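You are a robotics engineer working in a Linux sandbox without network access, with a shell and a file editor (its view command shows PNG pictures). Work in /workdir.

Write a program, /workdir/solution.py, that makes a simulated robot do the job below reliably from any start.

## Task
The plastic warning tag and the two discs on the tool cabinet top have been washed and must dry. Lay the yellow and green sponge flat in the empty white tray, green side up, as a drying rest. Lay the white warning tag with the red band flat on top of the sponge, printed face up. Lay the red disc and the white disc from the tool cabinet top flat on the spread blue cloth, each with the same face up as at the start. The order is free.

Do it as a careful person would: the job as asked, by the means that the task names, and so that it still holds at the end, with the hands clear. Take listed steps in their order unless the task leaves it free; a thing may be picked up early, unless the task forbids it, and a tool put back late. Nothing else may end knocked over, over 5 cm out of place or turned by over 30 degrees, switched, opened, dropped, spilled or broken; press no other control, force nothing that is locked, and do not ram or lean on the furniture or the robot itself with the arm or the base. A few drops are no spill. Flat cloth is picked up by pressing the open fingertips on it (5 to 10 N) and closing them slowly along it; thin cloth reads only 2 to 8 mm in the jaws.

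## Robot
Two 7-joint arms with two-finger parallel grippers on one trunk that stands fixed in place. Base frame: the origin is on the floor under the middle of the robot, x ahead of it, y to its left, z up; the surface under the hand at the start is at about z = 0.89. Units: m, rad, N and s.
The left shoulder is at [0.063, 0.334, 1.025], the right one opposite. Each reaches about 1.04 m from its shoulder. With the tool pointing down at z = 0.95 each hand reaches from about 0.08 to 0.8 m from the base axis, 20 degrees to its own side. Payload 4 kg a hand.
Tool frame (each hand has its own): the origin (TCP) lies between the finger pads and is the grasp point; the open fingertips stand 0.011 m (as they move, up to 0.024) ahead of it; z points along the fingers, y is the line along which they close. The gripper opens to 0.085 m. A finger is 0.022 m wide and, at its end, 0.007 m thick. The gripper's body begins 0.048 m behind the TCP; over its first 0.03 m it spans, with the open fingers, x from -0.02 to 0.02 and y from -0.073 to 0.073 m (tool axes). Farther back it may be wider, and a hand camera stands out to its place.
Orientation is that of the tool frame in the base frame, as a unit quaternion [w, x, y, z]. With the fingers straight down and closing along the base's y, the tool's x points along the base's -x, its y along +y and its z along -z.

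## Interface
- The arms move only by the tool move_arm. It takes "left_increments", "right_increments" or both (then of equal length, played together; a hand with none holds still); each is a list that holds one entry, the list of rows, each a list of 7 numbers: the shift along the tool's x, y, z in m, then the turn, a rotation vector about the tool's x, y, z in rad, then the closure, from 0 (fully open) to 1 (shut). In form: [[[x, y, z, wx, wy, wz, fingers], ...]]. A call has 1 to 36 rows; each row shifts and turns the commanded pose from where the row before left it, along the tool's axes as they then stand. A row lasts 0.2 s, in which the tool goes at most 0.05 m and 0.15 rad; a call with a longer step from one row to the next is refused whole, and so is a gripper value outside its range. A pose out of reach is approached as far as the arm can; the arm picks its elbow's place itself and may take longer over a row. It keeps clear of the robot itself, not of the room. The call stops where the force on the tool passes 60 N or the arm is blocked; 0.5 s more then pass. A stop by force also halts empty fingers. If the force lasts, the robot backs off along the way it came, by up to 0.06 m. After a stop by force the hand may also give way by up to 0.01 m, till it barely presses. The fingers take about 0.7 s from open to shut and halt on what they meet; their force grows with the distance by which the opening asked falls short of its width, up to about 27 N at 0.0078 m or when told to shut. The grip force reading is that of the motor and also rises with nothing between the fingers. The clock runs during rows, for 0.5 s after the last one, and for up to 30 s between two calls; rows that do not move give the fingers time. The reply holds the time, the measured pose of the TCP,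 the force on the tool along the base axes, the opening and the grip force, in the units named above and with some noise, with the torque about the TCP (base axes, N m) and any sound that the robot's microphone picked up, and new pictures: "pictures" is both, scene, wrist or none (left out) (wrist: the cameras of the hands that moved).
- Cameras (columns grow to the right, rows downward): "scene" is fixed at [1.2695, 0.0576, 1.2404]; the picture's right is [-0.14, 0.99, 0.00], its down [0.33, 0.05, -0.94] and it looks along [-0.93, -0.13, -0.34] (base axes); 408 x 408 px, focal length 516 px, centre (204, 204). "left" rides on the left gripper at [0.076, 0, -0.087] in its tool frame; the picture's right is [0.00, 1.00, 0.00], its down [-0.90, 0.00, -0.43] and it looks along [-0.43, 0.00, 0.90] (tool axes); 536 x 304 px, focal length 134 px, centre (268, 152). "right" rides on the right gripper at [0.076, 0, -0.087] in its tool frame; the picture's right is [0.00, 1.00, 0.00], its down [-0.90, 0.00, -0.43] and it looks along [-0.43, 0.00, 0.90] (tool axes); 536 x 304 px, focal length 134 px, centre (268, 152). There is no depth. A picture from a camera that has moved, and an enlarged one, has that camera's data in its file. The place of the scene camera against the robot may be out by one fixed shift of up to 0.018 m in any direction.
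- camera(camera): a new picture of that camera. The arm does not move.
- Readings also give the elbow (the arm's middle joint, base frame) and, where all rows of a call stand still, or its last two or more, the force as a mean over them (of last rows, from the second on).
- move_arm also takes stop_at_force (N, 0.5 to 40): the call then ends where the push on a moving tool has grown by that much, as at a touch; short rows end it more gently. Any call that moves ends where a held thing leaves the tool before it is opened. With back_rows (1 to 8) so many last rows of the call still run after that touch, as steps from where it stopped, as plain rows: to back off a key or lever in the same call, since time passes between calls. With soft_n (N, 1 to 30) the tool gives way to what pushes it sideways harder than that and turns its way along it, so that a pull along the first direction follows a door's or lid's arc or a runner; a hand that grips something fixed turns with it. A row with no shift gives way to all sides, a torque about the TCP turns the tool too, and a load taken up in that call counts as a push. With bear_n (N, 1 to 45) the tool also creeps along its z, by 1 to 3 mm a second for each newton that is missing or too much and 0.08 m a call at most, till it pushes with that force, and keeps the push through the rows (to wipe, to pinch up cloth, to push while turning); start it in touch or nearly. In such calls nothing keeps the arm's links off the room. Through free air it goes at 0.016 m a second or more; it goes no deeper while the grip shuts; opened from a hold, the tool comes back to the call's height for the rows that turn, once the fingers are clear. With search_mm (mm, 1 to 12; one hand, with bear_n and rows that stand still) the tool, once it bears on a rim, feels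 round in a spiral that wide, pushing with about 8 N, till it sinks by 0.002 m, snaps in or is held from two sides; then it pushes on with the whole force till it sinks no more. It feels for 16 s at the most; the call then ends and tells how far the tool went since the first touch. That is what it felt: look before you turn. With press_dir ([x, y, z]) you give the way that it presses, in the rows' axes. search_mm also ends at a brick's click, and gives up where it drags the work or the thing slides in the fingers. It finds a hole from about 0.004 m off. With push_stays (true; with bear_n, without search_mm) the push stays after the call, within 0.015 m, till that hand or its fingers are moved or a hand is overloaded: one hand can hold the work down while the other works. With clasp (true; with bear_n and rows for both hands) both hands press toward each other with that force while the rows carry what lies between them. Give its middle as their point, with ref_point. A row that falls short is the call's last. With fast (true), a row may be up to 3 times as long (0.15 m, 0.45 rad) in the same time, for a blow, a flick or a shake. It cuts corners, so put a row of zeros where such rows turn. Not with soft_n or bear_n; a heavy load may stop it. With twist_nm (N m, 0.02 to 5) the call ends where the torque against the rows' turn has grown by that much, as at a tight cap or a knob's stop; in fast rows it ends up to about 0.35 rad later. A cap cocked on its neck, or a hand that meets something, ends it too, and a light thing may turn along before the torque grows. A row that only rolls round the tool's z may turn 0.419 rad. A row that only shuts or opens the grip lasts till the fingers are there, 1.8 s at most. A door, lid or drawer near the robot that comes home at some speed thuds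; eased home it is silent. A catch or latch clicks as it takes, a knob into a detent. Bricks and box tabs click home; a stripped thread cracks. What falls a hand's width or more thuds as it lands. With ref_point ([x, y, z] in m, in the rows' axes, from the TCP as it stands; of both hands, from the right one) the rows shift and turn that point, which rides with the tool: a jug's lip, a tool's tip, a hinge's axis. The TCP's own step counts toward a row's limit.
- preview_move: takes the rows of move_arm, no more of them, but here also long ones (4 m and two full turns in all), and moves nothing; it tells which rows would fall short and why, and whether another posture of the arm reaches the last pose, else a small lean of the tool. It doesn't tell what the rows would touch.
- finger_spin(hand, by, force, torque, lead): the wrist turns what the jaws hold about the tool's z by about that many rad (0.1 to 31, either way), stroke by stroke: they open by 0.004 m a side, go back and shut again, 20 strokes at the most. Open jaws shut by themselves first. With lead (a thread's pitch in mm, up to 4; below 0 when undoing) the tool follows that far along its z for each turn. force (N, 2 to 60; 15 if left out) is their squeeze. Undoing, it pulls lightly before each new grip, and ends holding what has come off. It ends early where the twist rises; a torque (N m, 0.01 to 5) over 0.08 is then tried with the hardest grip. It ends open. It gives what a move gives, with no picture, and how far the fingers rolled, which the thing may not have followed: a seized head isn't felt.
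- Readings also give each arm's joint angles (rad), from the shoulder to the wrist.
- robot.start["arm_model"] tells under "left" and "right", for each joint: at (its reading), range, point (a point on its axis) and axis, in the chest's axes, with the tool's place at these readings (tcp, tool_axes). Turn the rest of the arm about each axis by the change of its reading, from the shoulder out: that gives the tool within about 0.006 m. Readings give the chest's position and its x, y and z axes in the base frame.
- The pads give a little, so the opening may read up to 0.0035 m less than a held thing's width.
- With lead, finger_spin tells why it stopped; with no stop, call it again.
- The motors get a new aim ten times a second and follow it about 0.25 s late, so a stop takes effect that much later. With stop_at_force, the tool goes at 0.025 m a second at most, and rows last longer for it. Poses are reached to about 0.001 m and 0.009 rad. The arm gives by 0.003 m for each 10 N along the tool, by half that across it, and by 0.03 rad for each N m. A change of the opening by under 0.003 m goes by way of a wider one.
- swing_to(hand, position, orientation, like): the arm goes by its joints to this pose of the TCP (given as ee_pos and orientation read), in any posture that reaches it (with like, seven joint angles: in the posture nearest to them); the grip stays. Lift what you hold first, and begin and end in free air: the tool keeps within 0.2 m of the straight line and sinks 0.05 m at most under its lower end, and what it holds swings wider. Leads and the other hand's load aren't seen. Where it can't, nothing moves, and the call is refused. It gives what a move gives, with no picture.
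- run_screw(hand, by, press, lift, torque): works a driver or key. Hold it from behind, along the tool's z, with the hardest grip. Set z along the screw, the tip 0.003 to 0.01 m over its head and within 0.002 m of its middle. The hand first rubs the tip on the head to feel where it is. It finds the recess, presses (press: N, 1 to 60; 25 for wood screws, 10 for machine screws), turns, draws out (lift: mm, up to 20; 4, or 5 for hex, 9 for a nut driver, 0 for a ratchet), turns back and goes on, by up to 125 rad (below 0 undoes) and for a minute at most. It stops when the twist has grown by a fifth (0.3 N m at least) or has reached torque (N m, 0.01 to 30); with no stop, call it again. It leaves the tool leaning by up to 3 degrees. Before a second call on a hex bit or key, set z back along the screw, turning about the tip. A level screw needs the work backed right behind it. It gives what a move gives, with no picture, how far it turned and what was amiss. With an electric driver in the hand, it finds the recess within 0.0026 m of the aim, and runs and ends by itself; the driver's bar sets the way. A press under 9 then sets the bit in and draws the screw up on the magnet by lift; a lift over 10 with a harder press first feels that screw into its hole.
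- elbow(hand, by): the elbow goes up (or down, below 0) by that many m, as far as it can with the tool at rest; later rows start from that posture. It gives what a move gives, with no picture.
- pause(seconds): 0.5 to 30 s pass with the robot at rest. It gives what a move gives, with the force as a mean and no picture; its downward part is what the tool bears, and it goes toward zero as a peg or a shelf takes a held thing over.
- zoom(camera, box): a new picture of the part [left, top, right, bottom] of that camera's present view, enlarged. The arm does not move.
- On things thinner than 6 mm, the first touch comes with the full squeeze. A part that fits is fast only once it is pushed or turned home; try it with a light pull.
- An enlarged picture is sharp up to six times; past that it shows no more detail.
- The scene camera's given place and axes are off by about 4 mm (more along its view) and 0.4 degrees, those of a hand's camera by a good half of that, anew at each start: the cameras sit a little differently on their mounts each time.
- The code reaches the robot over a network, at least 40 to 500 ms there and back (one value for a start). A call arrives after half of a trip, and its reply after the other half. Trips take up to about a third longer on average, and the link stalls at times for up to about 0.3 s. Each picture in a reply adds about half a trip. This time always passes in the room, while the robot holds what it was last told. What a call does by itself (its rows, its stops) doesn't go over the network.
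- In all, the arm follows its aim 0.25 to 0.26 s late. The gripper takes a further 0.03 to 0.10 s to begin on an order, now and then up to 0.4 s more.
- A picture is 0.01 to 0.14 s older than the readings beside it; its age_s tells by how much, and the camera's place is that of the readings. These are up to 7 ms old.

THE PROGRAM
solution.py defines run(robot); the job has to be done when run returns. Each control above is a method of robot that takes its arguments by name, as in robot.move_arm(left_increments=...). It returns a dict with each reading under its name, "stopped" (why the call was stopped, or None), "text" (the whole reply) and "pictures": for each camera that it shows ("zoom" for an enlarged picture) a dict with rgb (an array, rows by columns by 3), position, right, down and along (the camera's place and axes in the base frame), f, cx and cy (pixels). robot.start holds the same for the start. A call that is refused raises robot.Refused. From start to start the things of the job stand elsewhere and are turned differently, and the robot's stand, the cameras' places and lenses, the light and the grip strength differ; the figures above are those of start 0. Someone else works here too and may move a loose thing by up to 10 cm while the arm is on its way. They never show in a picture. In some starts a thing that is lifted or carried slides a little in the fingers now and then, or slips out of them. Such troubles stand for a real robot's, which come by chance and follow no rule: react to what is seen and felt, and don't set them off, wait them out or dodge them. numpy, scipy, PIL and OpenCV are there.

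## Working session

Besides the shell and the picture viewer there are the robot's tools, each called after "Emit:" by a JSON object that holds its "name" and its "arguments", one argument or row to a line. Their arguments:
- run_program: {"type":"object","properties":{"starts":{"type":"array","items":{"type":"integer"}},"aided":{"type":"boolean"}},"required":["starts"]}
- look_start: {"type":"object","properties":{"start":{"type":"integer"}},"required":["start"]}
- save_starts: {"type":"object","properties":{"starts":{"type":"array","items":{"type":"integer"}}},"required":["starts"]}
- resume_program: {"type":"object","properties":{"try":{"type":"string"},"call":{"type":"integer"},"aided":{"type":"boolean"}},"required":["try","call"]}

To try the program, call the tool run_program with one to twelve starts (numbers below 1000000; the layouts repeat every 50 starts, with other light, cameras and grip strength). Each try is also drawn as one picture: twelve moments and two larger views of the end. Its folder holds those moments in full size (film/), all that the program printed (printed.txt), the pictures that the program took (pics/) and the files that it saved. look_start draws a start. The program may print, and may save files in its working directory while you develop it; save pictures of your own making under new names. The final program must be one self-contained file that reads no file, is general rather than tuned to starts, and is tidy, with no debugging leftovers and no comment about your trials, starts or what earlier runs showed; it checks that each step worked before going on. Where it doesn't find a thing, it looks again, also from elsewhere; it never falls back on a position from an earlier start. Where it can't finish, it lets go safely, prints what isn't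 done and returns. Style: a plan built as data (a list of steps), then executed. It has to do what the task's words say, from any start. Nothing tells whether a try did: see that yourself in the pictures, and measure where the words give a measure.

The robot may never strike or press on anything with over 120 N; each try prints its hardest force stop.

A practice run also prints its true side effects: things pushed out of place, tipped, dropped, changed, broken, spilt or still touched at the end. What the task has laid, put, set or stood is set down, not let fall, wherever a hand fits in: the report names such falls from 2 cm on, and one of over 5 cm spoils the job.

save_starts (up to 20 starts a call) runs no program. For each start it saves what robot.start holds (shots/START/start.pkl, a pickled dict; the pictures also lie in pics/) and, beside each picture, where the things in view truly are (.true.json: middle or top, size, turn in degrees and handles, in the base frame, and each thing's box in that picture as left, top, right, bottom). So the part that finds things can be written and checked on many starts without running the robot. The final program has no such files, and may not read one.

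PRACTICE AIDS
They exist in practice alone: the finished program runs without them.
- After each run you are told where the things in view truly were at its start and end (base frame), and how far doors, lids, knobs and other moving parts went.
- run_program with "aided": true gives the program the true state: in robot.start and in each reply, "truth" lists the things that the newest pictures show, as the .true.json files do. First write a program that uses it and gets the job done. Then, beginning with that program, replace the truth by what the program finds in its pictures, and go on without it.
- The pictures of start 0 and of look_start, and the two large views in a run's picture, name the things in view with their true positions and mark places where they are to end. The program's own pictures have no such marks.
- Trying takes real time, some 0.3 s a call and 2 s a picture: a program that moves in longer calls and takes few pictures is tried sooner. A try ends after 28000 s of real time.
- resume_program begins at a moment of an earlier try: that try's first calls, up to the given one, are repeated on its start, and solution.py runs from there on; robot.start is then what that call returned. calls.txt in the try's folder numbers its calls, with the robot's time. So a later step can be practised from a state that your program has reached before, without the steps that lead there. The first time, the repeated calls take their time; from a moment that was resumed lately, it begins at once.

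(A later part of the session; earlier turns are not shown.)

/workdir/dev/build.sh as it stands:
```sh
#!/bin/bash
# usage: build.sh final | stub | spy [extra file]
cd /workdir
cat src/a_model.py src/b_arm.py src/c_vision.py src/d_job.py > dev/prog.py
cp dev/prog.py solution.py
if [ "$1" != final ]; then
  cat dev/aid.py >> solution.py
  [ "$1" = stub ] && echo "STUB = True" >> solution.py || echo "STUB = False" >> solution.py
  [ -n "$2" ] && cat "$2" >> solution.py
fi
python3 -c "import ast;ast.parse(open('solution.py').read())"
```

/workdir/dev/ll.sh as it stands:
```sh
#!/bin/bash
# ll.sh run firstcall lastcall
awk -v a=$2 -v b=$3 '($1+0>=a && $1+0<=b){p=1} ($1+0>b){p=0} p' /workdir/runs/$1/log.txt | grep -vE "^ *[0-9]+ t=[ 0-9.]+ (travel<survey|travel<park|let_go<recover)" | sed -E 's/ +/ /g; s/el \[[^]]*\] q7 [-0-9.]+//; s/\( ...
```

```bash
cd /workdir && cat src/d_job.py; cat dev/aid.py
```

```text
# ---------------------------------------------------------------- doing the steps

# Poses of the left hand from which the top is surveyed; the right hand takes their mirror images.
OUTLOOKS = [(0.50, 0.15, np.pi / 2), (0.54, 0.22, -np.pi / 2), (0.53, 0.20, 0.7), (0.42, 0.26, 2.3)]
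ATTEMPTS = 10
GATE = 0.14         # from this far off, a thing is brought lengthwise over the tray's wall
CLEARANCE = 0.012   # of a carried thing over the tray's wall and over its place
UNDER_TAG = 0.004   # how far the fingertips go below a tag that has nothing under its edges
SLIDE_COST = 3.0


@dataclass(frozen=True)
class Grasp:
    hand: Hand
    turn: float     # the hand's yaw, counted from the thing's
    lean: float
    shift: float

    def pose(self, thing, grip, closed=False):
        """Where the hand is before or after closing: a thin thing needs the fingertips down all the while."""
        opening = grip.held if closed or grip.lift else grip.wide
        point = thing.world([self.shift, 0, 0]) + grip.lift * UP
        return self.hand.unwound(fingertip_pose(point, thing.yaw + self.turn, self.lean, opening))


class Job:
    def __init__(self, robot):
        self.robot = robot
        self.hands = [Hand(robot, side) for side in ('left', 'right')]
        self.things = {}
        self.missing = set()
        self.misses = []
        self.attempts = Counter()

    def other(self, hand):
        return self.hands[hand is self.hands[0]]

    # -- looking

    def shot(self, hand):
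        picture = self.robot.camera(camera=hand.side)['pictures'][hand.side]
        return picture, hand.measured(), float(hand.read('opening'))

    def study(self, shots):
        """Updates the things from these pictures; returns the names of those seen."""
        held = next((hand.load.at(hand.measured()) for hand in self.hands if hand.load), None)
        return find_things([View(*shot) for shot in shots], self.things, held)

    def look(self, hand):
        return self.study([self.shot(hand)])

    def survey(self):
        """Looks over the cabinet top from above, from one place after another until all is found."""
        shots = []
        for x, y, yaw in OUTLOOKS:
            for hand in self.hands:
                self.travel(hand, hand.unwound([x, hand.sign * y, HIGH, hand.sign * yaw, 0]), FULL_OPENING)
            shots += [self.shot(hand) for hand in self.hands]
            self.missing = set(LOOKS) - self.study(shots)
            if not self.missing and 'bottle' in self.things:
                return

    def stays(self, hand, thing, tolerance):
        """Looks at the thing again and tells whether it still lies where it did."""
        if thing.name not in self.look(hand):
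            raise Setback(f'the {thing.name} is not where it was')
        now = self.things[thing.name]
        return now.moved_from(thing) < tolerance + 0.02 * min(now.tilt, thing.tilt)

    def done(self, step):
        if not {step.thing, step.onto} <= set(self.things) - self.missing:
            return False
        thing, target = self.things[step.thing], self.things[step.onto]
        if thing.tilt > 0.1 or abs(thing.base[2] - target.surface) > 0.008:
            return False
        if step.onto == 'sponge':
            return target.margin(thing.base) > 0.016
        if step.onto == 'tray':
            return target.margin(thing.world(thing.footprint())).min() > 0.004
        others = [other for other in self.things.values() if other.round and other is not thing]
        apart = all(np.linalg.norm(other.base - thing.base) > 0.038 for other in others)
        return apart and target.margin(thing.base) > CLOTH_BORDER

    # -- choosing

    def boxes(self, *ignored):
        return [box for name, thing in self.things.items() if name not in ignored for box in thing.boxes()]

    def tall_boxes(self, ignored):
        """The boxes drawn upward, so that a carried thing goes round the others and cannot fall on them."""
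        boxes = np.array(self.boxes(ignored, *['cloth'] * ignored.endswith('disc')))
        boxes[:, 6] += 0.03
        return boxes.tolist()

    def spots(self, step):
        """Where the thing may be laid: places, yaws and a cost for each."""
        target = self.things[step.onto]
        offsets = {'cloth': [(x, y) for x in np.linspace(-0.07, 0.07, 5) for y in np.linspace(-0.07, 0.07, 5)],
                   'tray': [(x, y) for x in np.linspace(-0.05, 0.05, 5) for y in (-0.007, 0, 0.007)],
                   'sponge': [(x, 0) for x in (-0.005, 0, 0.005)]}[step.onto]
        turns = np.arange(0, 2 * np.pi, np.pi / (24 if step.onto == 'sponge' else 6))
        spots = np.array([(x, y, turn) for x, y in offsets for turn in turns])
        bases = target.base + turned(spots * [1, 1, 0], target.yaw)
        bases[:, 2] = target.surface
        costs = 4 * np.hypot(spots[:, 0], spots[:, 1] * (target.size[0] / target.size[1]) ** 2)
        if step.onto == 'cloth':
            for name, other in self.things.items():
                if name not in (step.thing, 'cloth', 'cabinet'):
                    costs[other.margin(bases) > -0.04] = np.inf
                if name == 'tray':
                    costs += 10 * np.maximum(other.margin(bases) + GATE + 0.04, 0)
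        else:
            # The sponge goes crosswise into the tray, which leaves room for the fingers at its sides.
            costs += 4 * np.abs(np.cos(spots[:, 2]) if step.onto == 'tray' else np.sin(spots[:, 2]))
        free = np.isfinite(costs)
        return bases[free], target.yaw + spots[free, 2], costs[free]

    def best_spot(self, step, hand, load, start):
        """The best way to set the load down, coming from the start pose: its cost, the pose before it and the last one."""
        bases, yaws, costs = self.spots(step)
        if not len(costs):
            return np.inf, None, None
        goals = hand.unwound(load.poses(bases, yaws))
        target, thing = self.things[step.onto], load.at(start)
        stops = hand.above(goals, target.top - target.surface + CLEARANCE)
        boxes = self.boxes(step.thing, 'sponge' if step.onto == 'sponge' else None)
        least = -0.25 if hand.load else 0.0
        costs = (costs + 0.5 * distance(goals, start) + hand.strain(goals, step.grip.wide, boxes, load, least)
                 + 0.5 * hand.strain(hand.above(goals), step.grip.wide, boxes, None, least))
        if step.onto != 'cloth' and self.things['tray'].margin(thing.base) < -0.03:
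            ahead = heading(yaws)[0]
            gates = bases + GATE * ahead * np.sign(np.sum((thing.base - bases) * ahead, axis=1, keepdims=True))
            gates[:, 2] = TOP + CARRYING
            gates = hand.unwound(load.poses(gates, yaws))
            crowding = np.minimum(hand.strain(gates, step.grip.held, self.tall_boxes(step.thing), load), 0.5)
            usable = np.isfinite(hand.strain(gates, step.grip.held, self.boxes(step.thing), load))
            costs += np.where(usable, crowding, 1.0)
            stops = np.where((usable & (distance(gates, start) > 0.03))[:, None], gates, stops)
        best = costs.argmin()
        return costs[best], stops[best], goals[best]

    def awkwardness(self, step, thing, hand, poses):
        """Further cost of closing the fingers at these poses on a thin thing that does not lie on the bare top."""
        cloth = self.things.get('cloth')
        if thing.round and cloth and abs(cloth.margin(thing.base)) < CLOTH_BORDER:
            # Closing along the cloth's edge, both fingers meet the disc at the same height.
            outward = cloth.yaw + np.pi / 2 * np.abs(cloth.local(thing.base)[:2]).argmax()
            return 1.5 * np.abs(np.sin(poses[:, 3] - outward))
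        if thing.name == 'tag' and thing.base[2] > TOP + 0.01:
            # The fingers reach below a raised tag and must not catch the sponge or the tray with it.
            return np.minimum(hand.strain(raised(poses, -UNDER_TAG), step.grip.tight, self.boxes('tag')), 2.5)
        return 0.0

    def best_grasp(self, step, thing):
        """The grasp with most room to spare at both ends of the move, after its cost."""
        grip, boxes = step.grip, self.boxes(step.thing)
        turns = np.arange(0, 2 * np.pi, np.pi / 12 if thing.round else np.pi)
        best, least = None, np.inf
        for hand in self.hands:
            for lean in sorted({sign * lean for lean in grip.leans for sign in (-1, 1)}, key=abs):
                grasps = [Grasp(hand, turn, np.radians(lean), shift) for turn in turns for shift in grip.shifts]
                poses = np.array([grasp.pose(thing, grip) for grasp in grasps])
                closed = np.array([grasp.pose(thing, grip, closed=True) for grasp in grasps])
                costs = (hand.strain(poses, grip.wide, boxes) + 0.5 * hand.strain(hand.above(poses), grip.wide, boxes)
                         + 0.2 * hand.strain(closed, grip.held, boxes) + 0.3 * distance(poses, hand.pose)
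                         + 25 * np.abs([grasp.shift for grasp in grasps]) + 0.25 * grip.leans.index(abs(lean)))
                costs += self.awkwardness(step, thing, hand, closed)
                for missed_by, pose, missed in self.misses:
                    if missed.name == thing.name and np.linalg.norm(missed.base - thing.base) < 0.02:
                        costs += SLIDE_COST / 2 + (missed_by is hand) * (0.5 + (distance(poses, pose) < 0.04))
                for index in np.argsort(costs)[:2]:
                    if costs[index] < least:
                        load = Load.between(thing, closed[index], grip.sag)
                        cost, _, goal = self.best_spot(step, hand, load, closed[index])
                        if cost < np.inf and (cost := cost + costs[index] + 4 * max(abs(goal[4]) - 0.44, 0)) < least:
                            best, least = grasps[index], cost
        return least, best

    def best_slide(self, step, thing):
        """The free shift of the thing that leads to the best grasp, after that grasp's cost."""
        others = [other for other in self.things.values() if other.name != thing.name]
        needs = [min(0.006, thing.gap(other)) - 0.001 for other in others]
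        best, least = None, np.inf
        for length in (0.03, 0.06, 0.10):
            for way in heading(np.arange(0, 2 * np.pi, np.pi / 6))[0]:
                track = [replace(thing, base=thing.base + gone * way) for gone in np.linspace(0, length + 0.01, 9)]
                if all(moved.gap(other) > need for moved in track for other, need in zip(others, needs)):
                    cost = self.best_grasp(step, lying(replace(thing, base=thing.base + length * way), self.things))[0]
                    if cost < least:
                        best, least = (length + 0.01) * way, cost
            if least < SLIDE_COST:
                break
        return least, best

    # -- moving

    def travel(self, hand, goal, opening=None):
        """Goes to the pose by a free way; with a load, by a low one that passes over nothing if there is one."""
        if distance(hand.pose, goal) < 0.004:
            return
        load, width = hand.load, max(hand.opening, opening or 0)
        boxes = self.boxes(load and load.name) + [self.other(hand).box()]
        choices = [(boxes, TOP + 0.075 if load else HIGH)]
        if load:
            tall = [box for box in self.tall_boxes(load.name)
                    if hand.ease(np.array([hand.pose, goal]), width, [box], load)[:, -1].min() > 0]
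            choices.insert(0, (boxes + tall * int(load.at(goal).base[2] < TOP + 2 * CARRYING), TOP))
        for boxes, highest in choices:
            chain = hand.route(hand.pose, goal, width, boxes, load, highest)
            if chain is not None:
                return hand.follow(chain, SLOW if load else FAST, opening)
        raise Setback(f'no free way for the {hand.side} hand')

    def park(self, hand, watched):
        """Takes the hand out of the other one's way, with the watched thing in its camera's view."""
        place = np.array([0.33, hand.sign * 0.38, HIGH])
        yaw = np.arctan2(*(watched.base - place)[1::-1]) - hand.sign * 1.4
        self.travel(hand, hand.unwound([*place, yaw, 0]))

    def feel_down(self, hand, expected, force, beyond=0.007):
        """Goes down till the hand is borne; returns how far above the expected pose, or None if it never is."""
        for _ in range(3):
            if not hand.move(np.r_[hand.pose[:2], expected[2] - beyond, hand.pose[3:]], FEELING, stop_at_force=force):
                return None
            early = hand.measured()[2] - expected[2]
            if early < 0.004:
                break
        return early

    def approach(self, step):
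        """Brings the open fingers just over the thing, following it if it has been moved.

        Returns the grasp, or None if the thing turns out to lie where it should.
        """
        grip = step.grip
        for _ in range(6):
            thing = self.things[step.thing]
            cost, grasp = self.best_grasp(step, thing)
            if cost > SLIDE_COST + 1:
                cost_after, shift = self.best_slide(step, thing)
                if cost_after + SLIDE_COST < cost and self.slide(step, shift):
                    continue
            if grasp is None:
                break
            hand = grasp.hand
            self.park(self.other(hand), self.things[step.onto])
            self.travel(hand, hand.above(grasp.pose(thing, grip)), grip.wide)
            stayed = self.stays(hand, thing, 0.015)
            if self.done(step):
                return None
            if not stayed:
                continue
            thing = self.things[step.thing]
            low = hand.above(grasp.pose(thing, grip), thing.size[2] - grip.lift + 0.010)
            if hand.move(low, GUARDED, stop_at_force=5):
                self.misses.append((hand, low, thing))
            elif self.stays(hand, thing, 0.008):
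                return grasp
            hand.move(hand.above(hand.pose, 0.04), SLOW)
        raise Setback(f'no good grasp on the {step.thing}')

    def slide(self, step, shift):
        """Presses two fingertips on the thing's top and drags it along; tells whether a hand could try that."""
        thing = self.things[step.thing]
        opening = 0.008 if thing.round else 0.026
        yaws, leans = (grid.ravel() for grid in np.meshgrid(np.arange(0, 2 * np.pi, np.pi / 12),
                                                            np.radians([0, 12, -12, 20, -20, 28, -28])))
        point = thing.world([0, 0, thing.size[2]]) + 0.1 * thing.size[1] * shift / np.linalg.norm(shift)
        shift, boxes, options = np.r_[shift, 0, 0], self.boxes(thing.name), []
        for hand in self.hands:
            poses = hand.unwound(fingertip_pose(point, yaws, leans, opening))
            costs = np.abs(leans) + 0.3 * distance(poses, hand.pose) + sum(
                hand.strain(stage, opening, boxes) for stage in (poses, poses + shift, hand.above(poses)))
            options.append((costs.min(), hand, poses[costs.argmin()]))
        cost, hand, pose = min(options, key=lambda option: option[0])
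        if np.isinf(cost):
            return False
        self.park(self.other(hand), self.things[step.onto])
        self.travel(hand, hand.above(pose), opening)
        if self.stays(hand, thing, 0.008):
            hand.move(raised(pose, 0.008), GUARDED, stop_at_force=4)
            if self.feel_down(hand, pose, 2) is not None:
                hand.move(raised(hand.pose, -0.002), FEELING)
                hand.move(hand.pose + shift, GUARDED, stop_at_force=12)
            hand.move(hand.above(hand.pose), SLOW)
            self.stays(hand, thing, np.inf)
        return True

    def pick(self, step, grasp):
        hand, grip, thing = grasp.hand, step.grip, self.things[step.thing]
        goal, closed = grasp.pose(thing, grip), grasp.pose(thing, grip, closed=True)
        self.misses.append((hand, goal, thing))
        hand.settle()
        hand.move(np.r_[goal[:2], hand.pose[2], goal[3:]], GUARDED)
        if grip.lift:
            borne = hand.move(goal, GUARDED, stop_at_force=3)
        else:
            borne = self.feel_down(hand, goal, 2, UNDER_TAG if thing.base[2] > TOP + 0.01 else 0.007) is not None
        if hand.measured()[2] > goal[2] + 0.008:
            raise Setback(f'the fingers met something beside the {thing.name}')
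        # The fingertips swing forward as they close, so the hand draws back by as much.
        drawn_back = hand.pose + closed - goal
        if thing.round and thing.gap(self.things['cloth']) < 0:
            # It does so first and a little more where the fingertips would gather up the cloth.
            drawn_back = raised(drawn_back, 0.001)
            hand.move(drawn_back, FEELING)
        elif borne and not grip.lift:
            drawn_back = raised(drawn_back, -0.0015)
            hand.move(raised(hand.pose, -0.0015), FEELING)
        hand.play(np.linspace(hand.pose, drawn_back, 4)[1:], grip.tight)
        hand.rest()
        if not hand.holds(grip):
            raise Setback(f'the fingers closed without the {thing.name}')
        hand.load = Load.between(thing, hand.measured(), grip.sag)
        hand.move(hand.above(hand.pose, CARRYING + grip.sag), GUARDED)
        if not hand.holds(grip):
            raise Setback(f'the {thing.name} was not lifted')
        self.misses.pop()

    def carry(self, step, hand):
        """Brings the load over its place, following that if it has been moved; returns the pose to set it down."""
        for turn in range(7):
            cost, stop, goal = self.best_spot(step, hand, hand.load, hand.pose)
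            if np.isinf(cost):
                raise Setback(f'no place within reach on the {step.onto}')
            if turn and distance(stop, hand.pose) < 0.008 and distance(stop, goal) < 0.06:
                return goal
            self.travel(hand, stop)
            if turn == 0 and step.onto == 'sponge':
                self.look(self.other(hand))
            if step.thing in self.look(hand):
                hand.load = Load.between(self.things[step.thing], hand.measured())
            hand.rest()
            if not hand.holds(step.grip):
                raise Setback(f'the {step.thing} slipped out')
        raise Setback(f'the {step.onto} did not stay in place')

    def put(self, step, hand, goal):
        hand.move(np.r_[goal[:2], hand.pose[2], goal[3:]], GUARDED)
        hand.move(raised(goal, 0.008), GUARDED, stop_at_force=4)
        early = self.feel_down(hand, goal, 1.5)
        if early is None or early > 0.012:
            raise Setback(f'the {step.onto} was not felt where it should be')
        self.things[step.thing] = lying(hand.load.at(hand.measured()), self.things)
        # Opening fingers that still press would drag the thing and what is under it.
        hand.move(raised(hand.pose, 0.0015), FEELING)
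        self.let_go(hand, hand.pose[2] + HOVER)
        if step.thing not in self.look(hand) or not self.done(step):
            raise Setback(f'the {step.thing} does not lie as it should')

    def let_go(self, hand, height):
        hand.load = None
        hand.rest(min(hand.opening + 0.024, FULL_OPENING))
        hand.move(hand.above(hand.pose, height - hand.pose[2]), SLOW)

    def recover(self):
        """Sets down whatever is still held and lifts the hands off."""
        height = TOP + 0.10 if self.things else HIGH
        for hand in self.hands:
            hand.settle()
            if hand.load:
                self.things.pop(hand.load.name, None)
                if hand.read('gripper_force') > 1.5:
                    hand.move(raised(hand.pose, -0.08), FEELING, stop_at_force=2)
            if hand.load or hand.pose[2] < height - 0.01:
                self.let_go(hand, max(height, hand.pose[2]))

    # -- the plan

    def next_step(self, plan):
        """The first open step whose target is ready; one that keeps failing lets the others go first."""
        unfinished = [step for step in plan if not self.done(step)]
        ready = [step for step in unfinished
                 if self.attempts[step] < ATTEMPTS and all(step.onto != other.thing for other in unfinished)]
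        return min(ready, key=lambda step: self.attempts[step] // 3, default=None)

    def do(self, step):
        self.attempts[step] += 1
        if lost := self.missing & {step.thing, step.onto}:
            self.attempts[step] += 1
            raise Setback('not found: ' + ', '.join(sorted(lost)))
        if grasp := self.approach(step):
            self.pick(step, grasp)
            self.put(step, grasp.hand, self.carry(step, grasp.hand))

    def execute(self, plan):
        """Works through the plan, again after each setback, until a survey shows nothing left to do."""
        for _ in range(ATTEMPTS * len(plan) + 3):
            try:
                self.recover()
                self.survey()
                if not self.next_step(plan):
                    break
                while step := self.next_step(plan):
                    self.do(step)
            except (Setback, self.robot.Refused) as setback:
                print('setback:', setback)
        for step in plan:
            print('done:' if self.done(step) else 'NOT done:', step.words)


def run(robot):
    Job(robot).execute(PLAN)


# ======== development appendix (never part of the final file) ========
import pickle, time
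np.set_printoptions(precision=3, suppress=True, linewidth=200)
NAMES = {'stock tray': 'tray', 'microfibre cloth': 'cloth', 'sponge': 'sponge', 'warning tag': 'tag', 'red disc': 'red disc', 'white disc': 'white disc', 'spray bottle': 'bottle'}
def true_things(truth):
    out = {}
    for t in truth or []:
        n = NAMES.get(t['name'])
        if not n: continue
        c = np.array(t['centre'], float); slope = (0., 0.)
        if 'corners' in t:
            k = np.array(t['corners'])[:, :2]; e = [k[1] - k[0] + k[2] - k[3], k[2] - k[1] + k[3] - k[0]]
            e = max(e, key=np.linalg.norm); yaw = np.arctan2(e[1], e[0])
            c[2] = c[2] - 0.016 if n == 'sponge' else TOP
        else:
            yaw = np.radians(t['yaw']) + {'tag': np.pi / 2, 'bottle': np.pi}.get(n, 0); slope = (np.radians(t.get('tilt', 0)), 0.)
            c[2] = np.mean(t['foot_top_z']) - SIZES[n][2] / 2
            if n.endswith('disc'): yaw = 0.
        out[n] = Thing(n, c, yaw, slope)
    return out
class Spy:
    def __init__(s, robot):
        s.r = robot; s.start = robot.start; s.Refused = robot.Refused; s.truth = {}; s.n = 0; s.log = open('log.txt', 'w'); s.shots = []; s.job = None
    def say(s, *a): print(*a, file=s.log); s.log.flush()
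    def __getattr__(s, name):
        def call(**kw):
            rep = getattr(s.r, name)(**kw); s.n += 1
            if rep.get('pictures'): s.truth.update(true_things(rep.get('truth')))
            if name == 'move_arm':
                import inspect
                who = [f.function for f in inspect.stack()[1:7] if f.function not in ('play', 'move', 'follow', 'rest', 'do', 'execute', 'run')][:2]
                for h in s.job.hands:
                    if h.side + '_increments' in kw:
                        old = h.reply; h.reply = rep; m = h.measured(); roll = h.measured_axes()[2, 1]
                        el = h.read('elbow') - h.joints(m)[0]
                        s.say(f"{s.n:3d} t={rep['t']:5.1f} {'<'.join(who):18s} {h.side[0]} n={len(kw[h.side + '_increments'][0]):2d}", m, 'e', ((m - h.pose) * 1e3).round(0).astype(int), f'roll {roll*1e3:.0f} F', np.array(rep.get(h.side + '_mean force', rep[h.side + '_force'])).round(1), 'w', rep[h.side + '_opening'], 'g', rep[h.side + '_gripper_force'], 'el', (el * 1e3).round(0).astype(int), 'q7 %.2f' % h.read('joint angles')[6], (rep['stopped'] or '')[:60], 'SHORT' if 'out of reach' in rep['text'] else '')
                        h.reply = old
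            return rep
        return call
_study = Job.study
def study(self, shots):
    spy = self.robot
    held = [h.load.at(h.measured()) for h in self.hands if h.load]
    spy.shots.append(dict(n=spy.n, shots=[({k: (cv2.imencode('.png', v)[1] if k == 'rgb' else v) for k, v in p.items()}, q, o) for p, q, o in shots], hands=[(h.side, h.measured(), float(h.read('opening'))) for h in self.hands], truth={k: (v.base, v.yaw, v.slope) for k, v in spy.truth.items()}, known={k: (v.base, v.yaw, v.slope) for k, v in self.things.items()}, held=[(v.name, v.base, v.yaw, v.slope) for v in held]))
    t0 = time.process_time(); seen = _study(self, shots); s = ''
    for n in sorted(seen):
        a = self.things[n]
        if n in spy.truth:
            b = spy.truth[n]; e = np.degrees(wrap(a.yaw - b.yaw, {'cloth': np.pi / 2, 'tag': 2 * np.pi, 'bottle': 2 * np.pi}.get(n, np.pi))) * (not a.round)
            s += f" {n[:3]}{((a.base - b.base) * 1e3).round(0).astype(int)}{e:.0f}" + (f"/{np.degrees(a.slope).round()}t{np.degrees(b.tilt):.0f}" if max(a.tilt, b.tilt) > .02 else '')
        else: s += f" {n[:3]}{a.base}{np.degrees(a.yaw):.0f}" + (f"/{np.degrees(a.slope).round()}" if a.tilt > .02 else '')
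    spy.say(f'{spy.n:3d} look#{len(spy.shots) - 1} x{len(shots)} {time.process_time() - t0:.1f}s', s)
    return seen
Job.study = study
_print = print
def print(*a, **k):
    _print(*a, **k)
    if 'file' not in k and SPY: SPY[0].say('>>>', *a)
SPY = []
def run(robot):
    spy = Spy(robot); SPY.append(spy); job = spy.job = Job(spy)
    try:
        job.execute(globals().get('DEV_PLAN', PLAN))
    finally:
        pickle.dump(spy.shots, open('shots.pkl', 'wb'))
```

```bash
cd /workdir && dev/build.sh spy && tail -5 solution.py
```

```text
    try:
        job.execute(globals().get('DEV_PLAN', PLAN))
    finally:
        pickle.dump(spy.shots, open('shots.pkl', 'wb'))
STUB = False
```

Emit:
{"name": "run_program", "arguments": {
  "starts": [4,15,18,19,20,21,22,23],
  "aided": true
}}

```text
start 4: the program ran to its end; ended at 209 s after 108 calls; force stops 0; side effects: none; picture: runs/015_start4/film.png
truly, at the start (base frame, m): sponge middle [0.594, 0.192, 0.906]; white stock tray top [0.411, 0.019, 0.893], turned 88.0 degrees; warning tag middle [0.718, 0.186, 0.891], turned -74.0 degrees; red disc middle [0.568, 0.025, 0.892], turned 100.0 degrees; microfibre cloth middle [0.623, -0.218, 0.893]; white disc middle [0.651, 0.058, 0.892], turned 121.0 degrees; spray bottle trigger middle [0.37, 0.269, 1.07], turned to -0.0 degrees (shut 0.0, open 20.0); spray bottle middle [0.38, 0.24, 1.002], turned -70.0 degrees; stock tray middle [0.411, 0.019, 0.905], turned 88.0 degrees
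truly, at the end (base frame, m): sponge middle [0.413, 0.012, 0.91]; white stock tray top [0.41, 0.012, 0.893], turned 88.0 degrees; warning tag middle [0.414, 0.016, 0.927], turned -92.0 degrees; red disc middle [0.657, -0.218, 0.898], turned 99.0 degrees; microfibre cloth middle [0.623, -0.218, 0.893]; white disc middle [0.654, -0.29, 0.898], turned 123.0 degrees; spray bottle trigger middle [0.37, 0.269, 1.07], turned to -0.0 degrees (shut 0.0, open 20.0); spray bottle middle [0.38, 0.24, 1.002], turned -70.0 degrees; stock tray middle [0.41, 0.012, 0.905], turned 88.0 degrees
truly, parts that move: spray bottle trigger turns from 0 (shut) to 20 (open) degrees: -0 at the start, -0 to -0 on the way, -0 at the end; top tool cabinet drawer slides from 0 (shut) to 415 (open) mm: 0 at the start, 0 to 0 on the way, 0 at the end; second tool cabinet drawer slides from 0 (shut) to 415 (open) mm: 0 at the start, 0 to 0 on the way, 0 at the end; parts scale tare button slides from 0 (shut) to 2 (open) mm: -0 at the start, -0 to -0 on the way, -0 at the end
done: the red disc flat on the cloth
done: the white disc flat on the cloth
done: the sponge flat in the tray, green side up
done: the tag flat on the sponge, printed face up

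start 15: the program ran to its end; ended at 214 s after 115 calls; force stops 0; side effects: none; picture: runs/015_start15/film.png
truly, at the start (base frame, m): sponge middle [0.622, 0.258, 0.906]; white stock tray top [0.41, -0.03, 0.893], turned 90.0 degrees; warning tag middle [0.615, 0.085, 0.891], turned -108.0 degrees; red disc middle [0.592, -0.037, 0.892], turned -108.0 degrees; microfibre cloth middle [0.624, -0.218, 0.893]; white disc middle [0.7, -0.039, 0.892], turned 129.0 degrees; stock tray middle [0.41, -0.03, 0.905], turned 90.0 degrees; spray bottle trigger middle [0.369, 0.269, 1.07], turned to -0.0 degrees (shut 0.0, open 20.0); spray bottle middle [0.38, 0.24, 1.002], turned -70.0 degrees; top tool cabinet drawer middle [0.653, -0.03, 0.776], slid to 0.0 (shut 0.0, open 0.415)
truly, at the end (base frame, m): sponge middle [0.41, -0.033, 0.91]; white stock tray top [0.409, -0.036, 0.893], turned 90.0 degrees; warning tag middle [0.411, -0.029, 0.927], turned -91.0 degrees; red disc middle [0.656, -0.22, 0.898], turned -109.0 degrees; microfibre cloth middle [0.624, -0.218, 0.893]; white disc middle [0.662, -0.149, 0.898], turned 127.0 degrees; spray bottle trigger middle [0.369, 0.269, 1.07], turned to -0.0 degrees (shut 0.0, open 20.0); spray bottle middle [0.38, 0.24, 1.002], turned -70.0 degrees; stock tray middle [0.409, -0.036, 0.905], turned 90.0 degrees
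truly, parts that move: spray bottle trigger turns from 0 (shut) to 20 (open) degrees: -0 at the start, -0 to -0 on the way, -0 at the end; top tool cabinet drawer slides from 0 (shut) to 415 (open) mm: 0 at the start, 0 to 0 on the way, 0 at the end; second tool cabinet drawer slides from 0 (shut) to 415 (open) mm: 0 at the start, 0 to 0 on the way, 0 at the end; emergency stop button slides from 0 (shut) to 8 (open) mm: 0 at the start, 0 to 0 on the way, 0 at the end
setback: the red disc is not where it was
done: the red disc flat on the cloth
done: the white disc flat on the cloth
done: the sponge flat in the tray, green side up
done: the tag flat on the sponge, printed face up

start 18: the program ran to its end; ended at 213 s after 110 calls; force stops 0; side effects: none; picture: runs/015_start18/film.png
truly, at the start (base frame, m): sponge middle [0.728, 0.213, 0.906]; white stock tray top [0.41, -0.03, 0.893], turned 90.0 degrees; warning tag middle [0.676, 0.106, 0.891], turned 19.0 degrees; red disc middle [0.557, -0.051, 0.892], turned 90.0 degrees; microfibre cloth middle [0.624, -0.218, 0.893]; white disc middle [0.702, -0.041, 0.892], turned 117.0 degrees; stock tray middle [0.41, -0.03, 0.905], turned 90.0 degrees; spray bottle trigger middle [0.369, 0.269, 1.07], turned to -0.0 degrees (shut 0.0, open 20.0); spray bottle middle [0.38, 0.24, 1.002], turned -70.0 degrees
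truly, at the end (base frame, m): sponge middle [0.409, -0.02, 0.91]; white stock tray top [0.41, -0.03, 0.893], turned 90.0 degrees; warning tag middle [0.407, -0.019, 0.927], turned 90.0 degrees; red disc middle [0.654, -0.215, 0.898], turned 92.0 degrees; microfibre cloth middle [0.624, -0.218, 0.893]; white disc middle [0.656, -0.288, 0.898], turned 115.0 degrees; spray bottle middle [0.38, 0.24, 1.002], turned -70.0 degrees; stock tray middle [0.41, -0.03, 0.905], turned 90.0 degrees
truly, parts that move: spray bottle trigger turns from 0 (shut) to 20 (open) degrees: -0 at the start, -0 to -0 on the way, -0 at the end; top tool cabinet drawer slides from 0 (shut) to 415 (open) mm: 0 at the start, 0 to 0 on the way, 0 at the end; second tool cabinet drawer slides from 0 (shut) to 415 (open) mm: 0 at the start, 0 to 0 on the way, 0 at the end; third tool cabinet drawer slides from 0 (shut) to 415 (open) mm: 0 at the start, 0 to 0 on the way, 0 at the end; parts scale tare button slides from 0 (shut) to 2 (open) mm: -0 at the start, -0 to -0 on the way, -0 at the end
done: the red disc flat on the cloth
done: the white disc flat on the cloth
done: the sponge flat in the tray, green side up
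done: the tag flat on the sponge, printed face up

start 19: the program ran to its end; ended at 284 s after 150 calls; force stops 0; side effects: none; picture: runs/015_start19/film.png
truly, at the start (base frame, m): sponge middle [0.56, 0.074, 0.906]; white stock tray top [0.41, -0.08, 0.893], turned 90.0 degrees; warning tag middle [0.696, 0.191, 0.891], turned -21.0 degrees; red disc middle [0.595, -0.021, 0.892], turned -35.0 degrees; microfibre cloth middle [0.623, -0.268, 0.893]; white disc middle [0.721, -0.001, 0.892], turned 102.0 degrees; spray bottle trigger middle [0.37, 0.219, 1.07], turned to -0.0 degrees (shut 0.0, open 20.0); spray bottle middle [0.38, 0.19, 1.002], turned -70.0 degrees; stock tray middle [0.41, -0.08, 0.905], turned 90.0 degrees
truly, at the end (base frame, m): sponge middle [0.411, -0.078, 0.91]; white stock tray top [0.409, -0.075, 0.893], turned 90.0 degrees; warning tag middle [0.411, -0.082, 0.927], turned -90.0 degrees; red disc middle [0.659, -0.269, 0.898], turned -40.0 degrees; microfibre cloth middle [0.623, -0.268, 0.893]; white disc middle [0.661, -0.201, 0.898], turned 99.0 degrees; spray bottle trigger middle [0.37, 0.219, 1.07], turned to -0.0 degrees (shut 0.0, open 20.0); spray bottle middle [0.38, 0.19, 1.002], turned -70.0 degrees; stock tray middle [0.409, -0.075, 0.905], turned 90.0 degrees; top tool cabinet drawer middle [0.653, -0.08, 0.776], slid to 0.0 (shut 0.0, open 0.415)
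truly, parts that move: spray bottle trigger turns from 0 (shut) to 20 (open) degrees: -0 at the start, -0 to -0 on the way, -0 at the end; top tool cabinet drawer slides from 0 (shut) to 415 (open) mm: 0 at the start, 0 to 0 on the way, 0 at the end; second tool cabinet drawer slides from 0 (shut) to 415 (open) mm: 0 at the start, 0 to 0 on the way, 0 at the end; third tool cabinet drawer slides from 0 (shut) to 415 (open) mm: 0 at the start, 0 to 0 on the way, 0 at the end; emergency stop button slides from 0 (shut) to 8 (open) mm: 0 at the start, 0 to 0 on the way, 0 at the end
setback: the right hand stopped in row 16 (right hand): the held thing left the tool; the commanded pose is now the measured one
setback: the tag is not where it was
setback: the left hand stopped in row 5 (left hand): the held thing left the tool; the commanded pose is now the measured one
setback: the left hand stopped in row 11 (left hand): the held thing left the tool; the commanded pose is now the measured one
done: the red disc flat on the cloth
done: the white disc flat on the cloth
done: the sponge flat in the tray, green side up
done: the tag flat on the sponge, printed face up

start 20: the program ran to its end; ended at 177 s after 104 calls; force stops 0; side effects: none; picture: runs/015_start20/film.png
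truly, at the start (base frame, m): sponge middle [0.537, 0.241, 0.906]; white stock tray top [0.41, -0.03, 0.893], turned 90.0 degrees; warning tag middle [0.683, 0.216, 0.891], turned -155.0 degrees; red disc middle [0.555, 0.138, 0.892], turned -148.0 degrees; microfibre cloth middle [0.623, -0.218, 0.893]; white disc middle [0.704, 0.031, 0.892], turned -92.0 degrees; spray bottle trigger middle [0.37, 0.269, 1.07], turned to -0.0 degrees (shut 0.0, open 20.0); spray bottle middle [0.38, 0.24, 1.002], turned -70.0 degrees; stock tray middle [0.41, -0.03, 0.905], turned 90.0 degrees; top tool cabinet drawer middle [0.653, -0.03, 0.776], slid to 0.0 (shut 0.0, open 0.415)
truly, at the end (base frame, m): sponge middle [0.411, -0.034, 0.91]; white stock tray top [0.409, -0.034, 0.893], turned 90.0 degrees; warning tag middle [0.411, -0.032, 0.927], turned -90.0 degrees; red disc middle [0.657, -0.222, 0.898], turned -150.0 degrees; microfibre cloth middle [0.624, -0.218, 0.893]; white disc middle [0.66, -0.15, 0.898], turned -94.0 degrees; spray bottle trigger middle [0.37, 0.269, 1.07], turned to -0.0 degrees (shut 0.0, open 20.0); spray bottle middle [0.38, 0.24, 1.002], turned -70.0 degrees; stock tray middle [0.409, -0.034, 0.905], turned 90.0 degrees
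truly, parts that move: spray bottle trigger turns from 0 (shut) to 20 (open) degrees: -0 at the start, -0 to -0 on the way, -0 at the end; top tool cabinet drawer slides from 0 (shut) to 415 (open) mm: 0 at the start, 0 to 0 on the way, 0 at the end; second tool cabinet drawer slides from 0 (shut) to 415 (open) mm: 0 at the start, 0 to 0 on the way, 0 at the end; third tool cabinet drawer slides from 0 (shut) to 415 (open) mm: 0 at the start, 0 to 0 on the way, 0 at the end
done: the red disc flat on the cloth
done: the white disc flat on the cloth
done: the sponge flat in the tray, green side up
done: the tag flat on the sponge, printed face up

start 21: the program ran to its end; ended at 350 s after 154 calls; force stops 0; side effects: none; picture: runs/015_start21/film.png
truly, at the start (base frame, m): sponge middle [0.557, 0.318, 0.906]; white stock tray top [0.41, 0.02, 0.893], turned 90.0 degrees; warning tag middle [0.664, 0.222, 0.891], turned -14.0 degrees; red disc middle [0.611, 0.022, 0.892], turned -71.0 degrees; microfibre cloth middle [0.623, -0.168, 0.893]; white disc middle [0.698, 0.072, 0.892], turned 24.0 degrees; spray bottle trigger middle [0.37, 0.319, 1.07], turned to -0.0 degrees (shut 0.0, open 20.0); spray bottle middle [0.38, 0.29, 1.002], turned -70.0 degrees; stock tray middle [0.41, 0.02, 0.905], turned 90.0 degrees; top tool cabinet drawer middle [0.653, 0.02, 0.776], slid to 0.0 (shut 0.0, open 0.415)
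truly, at the end (base frame, m): sponge middle [0.413, 0.021, 0.91]; white stock tray top [0.41, 0.016, 0.893], turned 90.0 degrees; warning tag middle [0.413, 0.022, 0.927], turned -90.0 degrees; red disc middle [0.66, -0.17, 0.898], turned -73.0 degrees; microfibre cloth middle [0.624, -0.168, 0.893]; white disc middle [0.663, -0.1, 0.898], turned 21.0 degrees; spray bottle trigger middle [0.37, 0.319, 1.07], turned to -0.0 degrees (shut 0.0, open 20.0); spray bottle middle [0.38, 0.29, 1.002], turned -70.0 degrees; stock tray middle [0.41, 0.016, 0.905], turned 90.0 degrees
truly, parts that move: spray bottle trigger turns from 0 (shut) to 20 (open) degrees: -0 at the start, -0 to -0 on the way, -0 at the end; top tool cabinet drawer slides from 0 (shut) to 415 (open) mm: 0 at the start, 0 to 0 on the way, 0 at the end; emergency stop button slides from 0 (shut) to 8 (open) mm: 0 at the start, 0 to 0 on the way, 0 at the end; main switch turns from 0 (shut) to 90 (open) degrees: 90 at the start, 90 to 90 on the way, 90 at the end
setback: the white disc is not where it was
setback: the left hand stopped in row 8 (left hand): the held thing left the tool; the commanded pose is now the measured one
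setback: the left hand stopped in row 9 (left hand): the held thing left the tool; the commanded pose is now the measured one
done: the red disc flat on the cloth
done: the white disc flat on the cloth
done: the sponge flat in the tray, green side up
done: the tag flat on the sponge, printed face up

start 22: the program ran to its end; ended at 260 s after 129 calls; force stops 0; side effects: none; picture: runs/015_start22/film.png
truly, at the start (base frame, m): sponge middle [0.711, 0.269, 0.906]; white stock tray top [0.41, 0.02, 0.893], turned 90.0 degrees; warning tag middle [0.548, 0.293, 0.891], turned -143.0 degrees; red disc middle [0.564, 0.129, 0.892], turned -103.0 degrees; microfibre cloth middle [0.623, -0.168, 0.893]; white disc middle [0.729, 0.127, 0.892], turned -147.0 degrees; stock tray middle [0.41, 0.02, 0.905], turned 90.0 degrees; spray bottle trigger middle [0.37, 0.319, 1.07], turned to -0.0 degrees (shut 0.0, open 20.0); spray bottle middle [0.38, 0.29, 1.002], turned -70.0 degrees; top tool cabinet drawer middle [0.653, 0.02, 0.776], slid to 0.0 (shut 0.0, open 0.415)
truly, at the end (base frame, m): sponge middle [0.409, 0.019, 0.91]; white stock tray top [0.41, 0.017, 0.893], turned 90.0 degrees; warning tag middle [0.408, 0.022, 0.927], turned -90.0 degrees; red disc middle [0.661, -0.169, 0.898], turned -134.0 degrees; microfibre cloth middle [0.623, -0.169, 0.893]; white disc middle [0.703, -0.072, 0.898], turned -150.0 degrees; spray bottle trigger middle [0.37, 0.319, 1.07], turned to -0.0 degrees (shut 0.0, open 20.0); spray bottle middle [0.38, 0.29, 1.002], turned -70.0 degrees; stock tray middle [0.41, 0.017, 0.905], turned 90.0 degrees
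truly, parts that move: spray bottle trigger turns from 0 (shut) to 20 (open) degrees: -0 at the start, -0 to -0 on the way, -0 at the end; top tool cabinet drawer slides from 0 (shut) to 415 (open) mm: 0 at the start, 0 to 0 on the way, 0 at the end; emergency stop button slides from 0 (shut) to 8 (open) mm: 0 at the start, 0 to 0 on the way, 0 at the end; second tool cabinet drawer slides from 0 (shut) to 415 (open) mm: 0 at the start, 0 to 0 on the way, 0 at the end; third tool cabinet drawer slides from 0 (shut) to 415 (open) mm: 0 at the start, 0 to 0 on the way, 0 at the end; count zero button slides from 0 (shut) to 4 (open) mm: -0 at the start, -0 to -0 on the way, -0 at the end; main switch turns from 0 (shut) to 90 (open) degrees: 90 at the start, 90 to 90 on the way, 90 at the end
setback: the left hand stopped in row 12 (left hand): the held thing left the tool; the commanded pose is now the measured one
setback: the right hand stopped in row 9 (right hand): the held thing left the tool; the commanded pose is now the measured one
done: the red disc flat on the cloth
done: the white disc flat on the cloth
done: the sponge flat in the tray, green side up
done: the tag flat on the sponge, printed face up

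start 23: the program ran to its end; ended at 259 s after 125 calls; force stops 0; side effects: none; picture: runs/015_start23/film.png
truly, at the start (base frame, m): sponge middle [0.565, 0.22, 0.906]; white stock tray top [0.441, -0.099, 0.893], turned 101.0 degrees; warning tag middle [0.74, 0.093, 0.891], turned -57.0 degrees; red disc middle [0.592, -0.03, 0.892], turned -15.0 degrees; microfibre cloth middle [0.674, -0.268, 0.893]; white disc middle [0.64, 0.1, 0.892], turned -23.0 degrees; spray bottle trigger middle [0.419, 0.219, 1.07], turned to -0.0 degrees (shut 0.0, open 20.0); spray bottle middle [0.43, 0.19, 1.002], turned -70.0 degrees; stock tray middle [0.441, -0.099, 0.905], turned 101.0 degrees
truly, at the end (base frame, m): sponge middle [0.441, -0.103, 0.91]; white stock tray top [0.441, -0.103, 0.893], turned 101.0 degrees; warning tag middle [0.44, -0.1, 0.927], turned -80.0 degrees; red disc middle [0.705, -0.231, 0.898], turned -12.0 degrees; microfibre cloth middle [0.674, -0.268, 0.893]; white disc middle [0.741, -0.303, 0.898], turned -28.0 degrees; spray bottle trigger middle [0.419, 0.219, 1.07], turned to -0.0 degrees (shut 0.0, open 20.0); spray bottle middle [0.43, 0.19, 1.002], turned -70.0 degrees; stock tray middle [0.441, -0.103, 0.905], turned 101.0 degrees
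truly, parts that move: spray bottle trigger turns from 0 (shut) to 20 (open) degrees: -0 at the start, -0 to -0 on the way, -0 at the end; top tool cabinet drawer slides from 0 (shut) to 415 (open) mm: 0 at the start, 0 to 0 on the way, 0 at the end; second tool cabinet drawer slides from 0 (shut) to 415 (open) mm: 0 at the start, 0 to 0 on the way, 0 at the end; parts scale tare button slides from 0 (shut) to 2 (open) mm: -0 at the start, -0 to -0 on the way, -0 at the end
setback: the right hand stopped in row 17 (right hand): the held thing left the tool; the commanded pose is now the measured one
done: the red disc flat on the cloth
done: the white disc flat on the cloth
done: the sponge flat in the tray, green side up
done: the tag flat on the sponge, printed face up
```

```bash
cd /workdir && python3 dev/hist.py 015 tray sponge | head -80; cat dev/hist.py | head -30
```

```text
015_start15 sponge#15(69-76)[ -71. -291.] sponge#16(76-79)[-141.    7.] sponge#17(79-87)[ 0. -3.] tray#23(103-111)[-1. -6.] sponge#23(103-111)[ 0. -4.]
015_start18 sponge#14(64-71)[-181. -238.] sponge#15(71-74)[-138.    6.] sponge#16(74-82)[ 0. -1.]
015_start19 sponge#11(56-63)[  -9. -153.] sponge#12(63-66)[-139.    2.] sponge#13(66-74)[-1. -4.] tray#28(138-146)[-1.  5.] sponge#28(138-146)[0. 3.]
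015_start20 sponge#12(58-65)[  15. -272.] sponge#13(65-68)[-140.    4.] sponge#14(68-76)[-1. -4.] tray#20(92-100)[-1. -4.] sponge#20(92-100)[ 0. -3.]
015_start21 sponge#14(68-75)[  -2. -297.] sponge#15(75-78)[-146.    1.] sponge#16(78-86)[4. 1.] tray#29(142-150)[ 0. -4.] sponge#29(142-150)[ 0. -2.]
015_start22 sponge#15(78-85)[-161. -248.] sponge#16(85-88)[-139.    3.] sponge#17(88-96)[-2. -3.] tray#23(112-120)[ 0. -3.] sponge#23(112-120)[ 0. -2.]
015_start23 sponge#15(76-83)[  11. -291.] sponge#16(83-86)[-139.  -17.] sponge#17(86-89)[  1. -10.] sponge#18(89-97)[ 3. -2.] tray#24(113-121)[ 0. -4.] sponge#24(113-121)[ 0. -3.]
/015_start4 sponge#14(62-69)[ -40. -182.] sponge#15(69-72)[-142.    4.] sponge#16(72-80)[2. 3.] tray#22(96-104)[-1. -7.] sponge#22(96-104)[-1. -5.]
exec(open('/workdir/dev/vis.py').read())
for r in sorted(glob.glob('/workdir/runs/'+sys.argv[1]+'_*')):
    S=shots(r.split('/')[-1]); out=[]
    for k in range(1,len(S)):
        for n in sys.argv[2:]:
            a,b=S[k-1]['truth'].get(n),S[k]['truth'].get(n)
            if a and b and np.linalg.norm(np.array(a[0])-b[0])>.0012: out.append(f"{n}#{k}({S[k-1]['n']}-{S[k]['n']}){((np.array(b[0])-a[0])*1e3).round()[:2]}")
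    print(r[-11:],*out)
```

```bash
cd /workdir && python3 dev/replay.py '015_*' 2>&1 | tail -40
```

```text
015_start15 25 11s #1bot[ 6 -4  0]10t0/0 #20unseen-tag
015_start18 24 11s #1bot[10 -6  0]10t0/0 #14Hspo[-1 -9 -3]-0t0/0 #15unseen-spo
015_start19 30 17s #1bot[ 4 -6  0]10t0/0 #25unseen-tag
015_start20 22 8s #17unseen-tag
015_start21 31 35s #19x2miss{'tag'} #26unseen-tag
015_start22 26 17s #20unseen-tag
015_start23 26 12s #15Hspo[  8 -11  -1]-0t0/0 #21unseen-tag
015_start4 24 23s #14unseen-spo #19unseen-tag
```

```bash
cd /workdir && dev/ll.sh 015_start4 86 108 all | cut -c1-220
```

```text
 86 feel_down<pick l n=18 [0.72 0.186 0.906 3.417 -0.294] F [-0.2 0.4 0.8] w 0.078 g 0.4  row 15 FORCE
 87 pick l n= 2 [0.72 0.186 0.906 3.417 -0.296] F [0.3 0.1 1. ] w 0.078 g 0.9  
 88 pick<<module> l n= 3 [0.718 0.185 0.912 3.42 -0.3 ] F [0.3 1.4 4.2] w 0.0591 g 22.4  
 89 pick l n= 3 [0.718 0.185 0.912 3.42 -0.3 ] F [0.7 0.9 3.4] w 0.0591 g 22.6  
 90 pick l n= 4 [0.719 0.187 0.925 3.419 -0.298] F [0.5 -0.2 -1.2] w 0.0591 g 22.7  
 91 travel<carry l n=15 [0.554 0.012 0.929 3.107 -0.299] F [-0.2 0.1 -0.5] w 0.0591 g 22.4  
 92 look#19 x1 0.3s clo[-4 -2 0]-1 red[-4 -2 -1]-0 spo[0 0 -1]0 tra[1 -1 0]0
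 93 look#20 x1 0.2s red[-4 -2 -1]-0 tag[0 0 0]0
 94 carry l n= 3 [0.554 0.013 0.928 3.107 -0.297] F [-0.3 0. -0.1] w 0.0591 g 22.6  
 95 travel<carry l n=12 [0.415 0.017 0.958 3.116 -0.295] F [0. 0.8 -0.3] w 0.0591 g 22.3  
 96 look#21 x1 0.2s tag[0 0 1]-0 tra[1 -2 0]0
 97 carry l n= 3 [0.415 0.017 0.958 3.115 -0.295] F [-0.1 -0.2 -0.3] w 0.0591 g 22.8  
 98 put l n= 1 [0.416 0.017 0.957 3.107 -0.303] F [-0.4 0. 0.1] w 0.0591 g 22.2  
 99 put l n= 1 [0.416 0.016 0.954 3.107 -0.301] F [0.2 0.7 0.9] w 0.0591 g 22.5  
100 feel_down<put l n=15 [0.416 0.015 0.947 3.107 -0.301] F [0.8 0.5 0.9] w 0.0591 g 22.8  row 10 FORCE
101 put l n= 2 [0.416 0.016 0.949 3.107 -0.301] F [0. 0.5 -0.9] w 0.0591 g 23.2  
102 let_go<put l n= 3 [0.416 0.016 0.949 3.107 -0.301] F [0.1 -0.1 0.2] w 0.0777 g 0.1  
103 let_go<put l n= 4 [0.416 0.016 1.008 3.107 -0.301] F [-0.6 0.7 -0.5] w 0.0777 g 0.1  
104 look#22 x1 0.3s clo[-4 -2 0]-1 tag[0 0 -1]0 tra[0 0 0]0
108 look#23 x2 2.1s clo[-4 -2 0]-1 red[-4 -2 -1]-0 spo[-1 -1 -1]0 tag[0 0 -1]0 tra[0 0 0]0 whi[-4 -2 -1]-0
>>> done: the red disc flat on the cloth
>>> done: the white disc flat on the cloth
>>> done: the sponge flat in the tray, green side up
>>> done: the tag flat on the sponge, printed face up
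```

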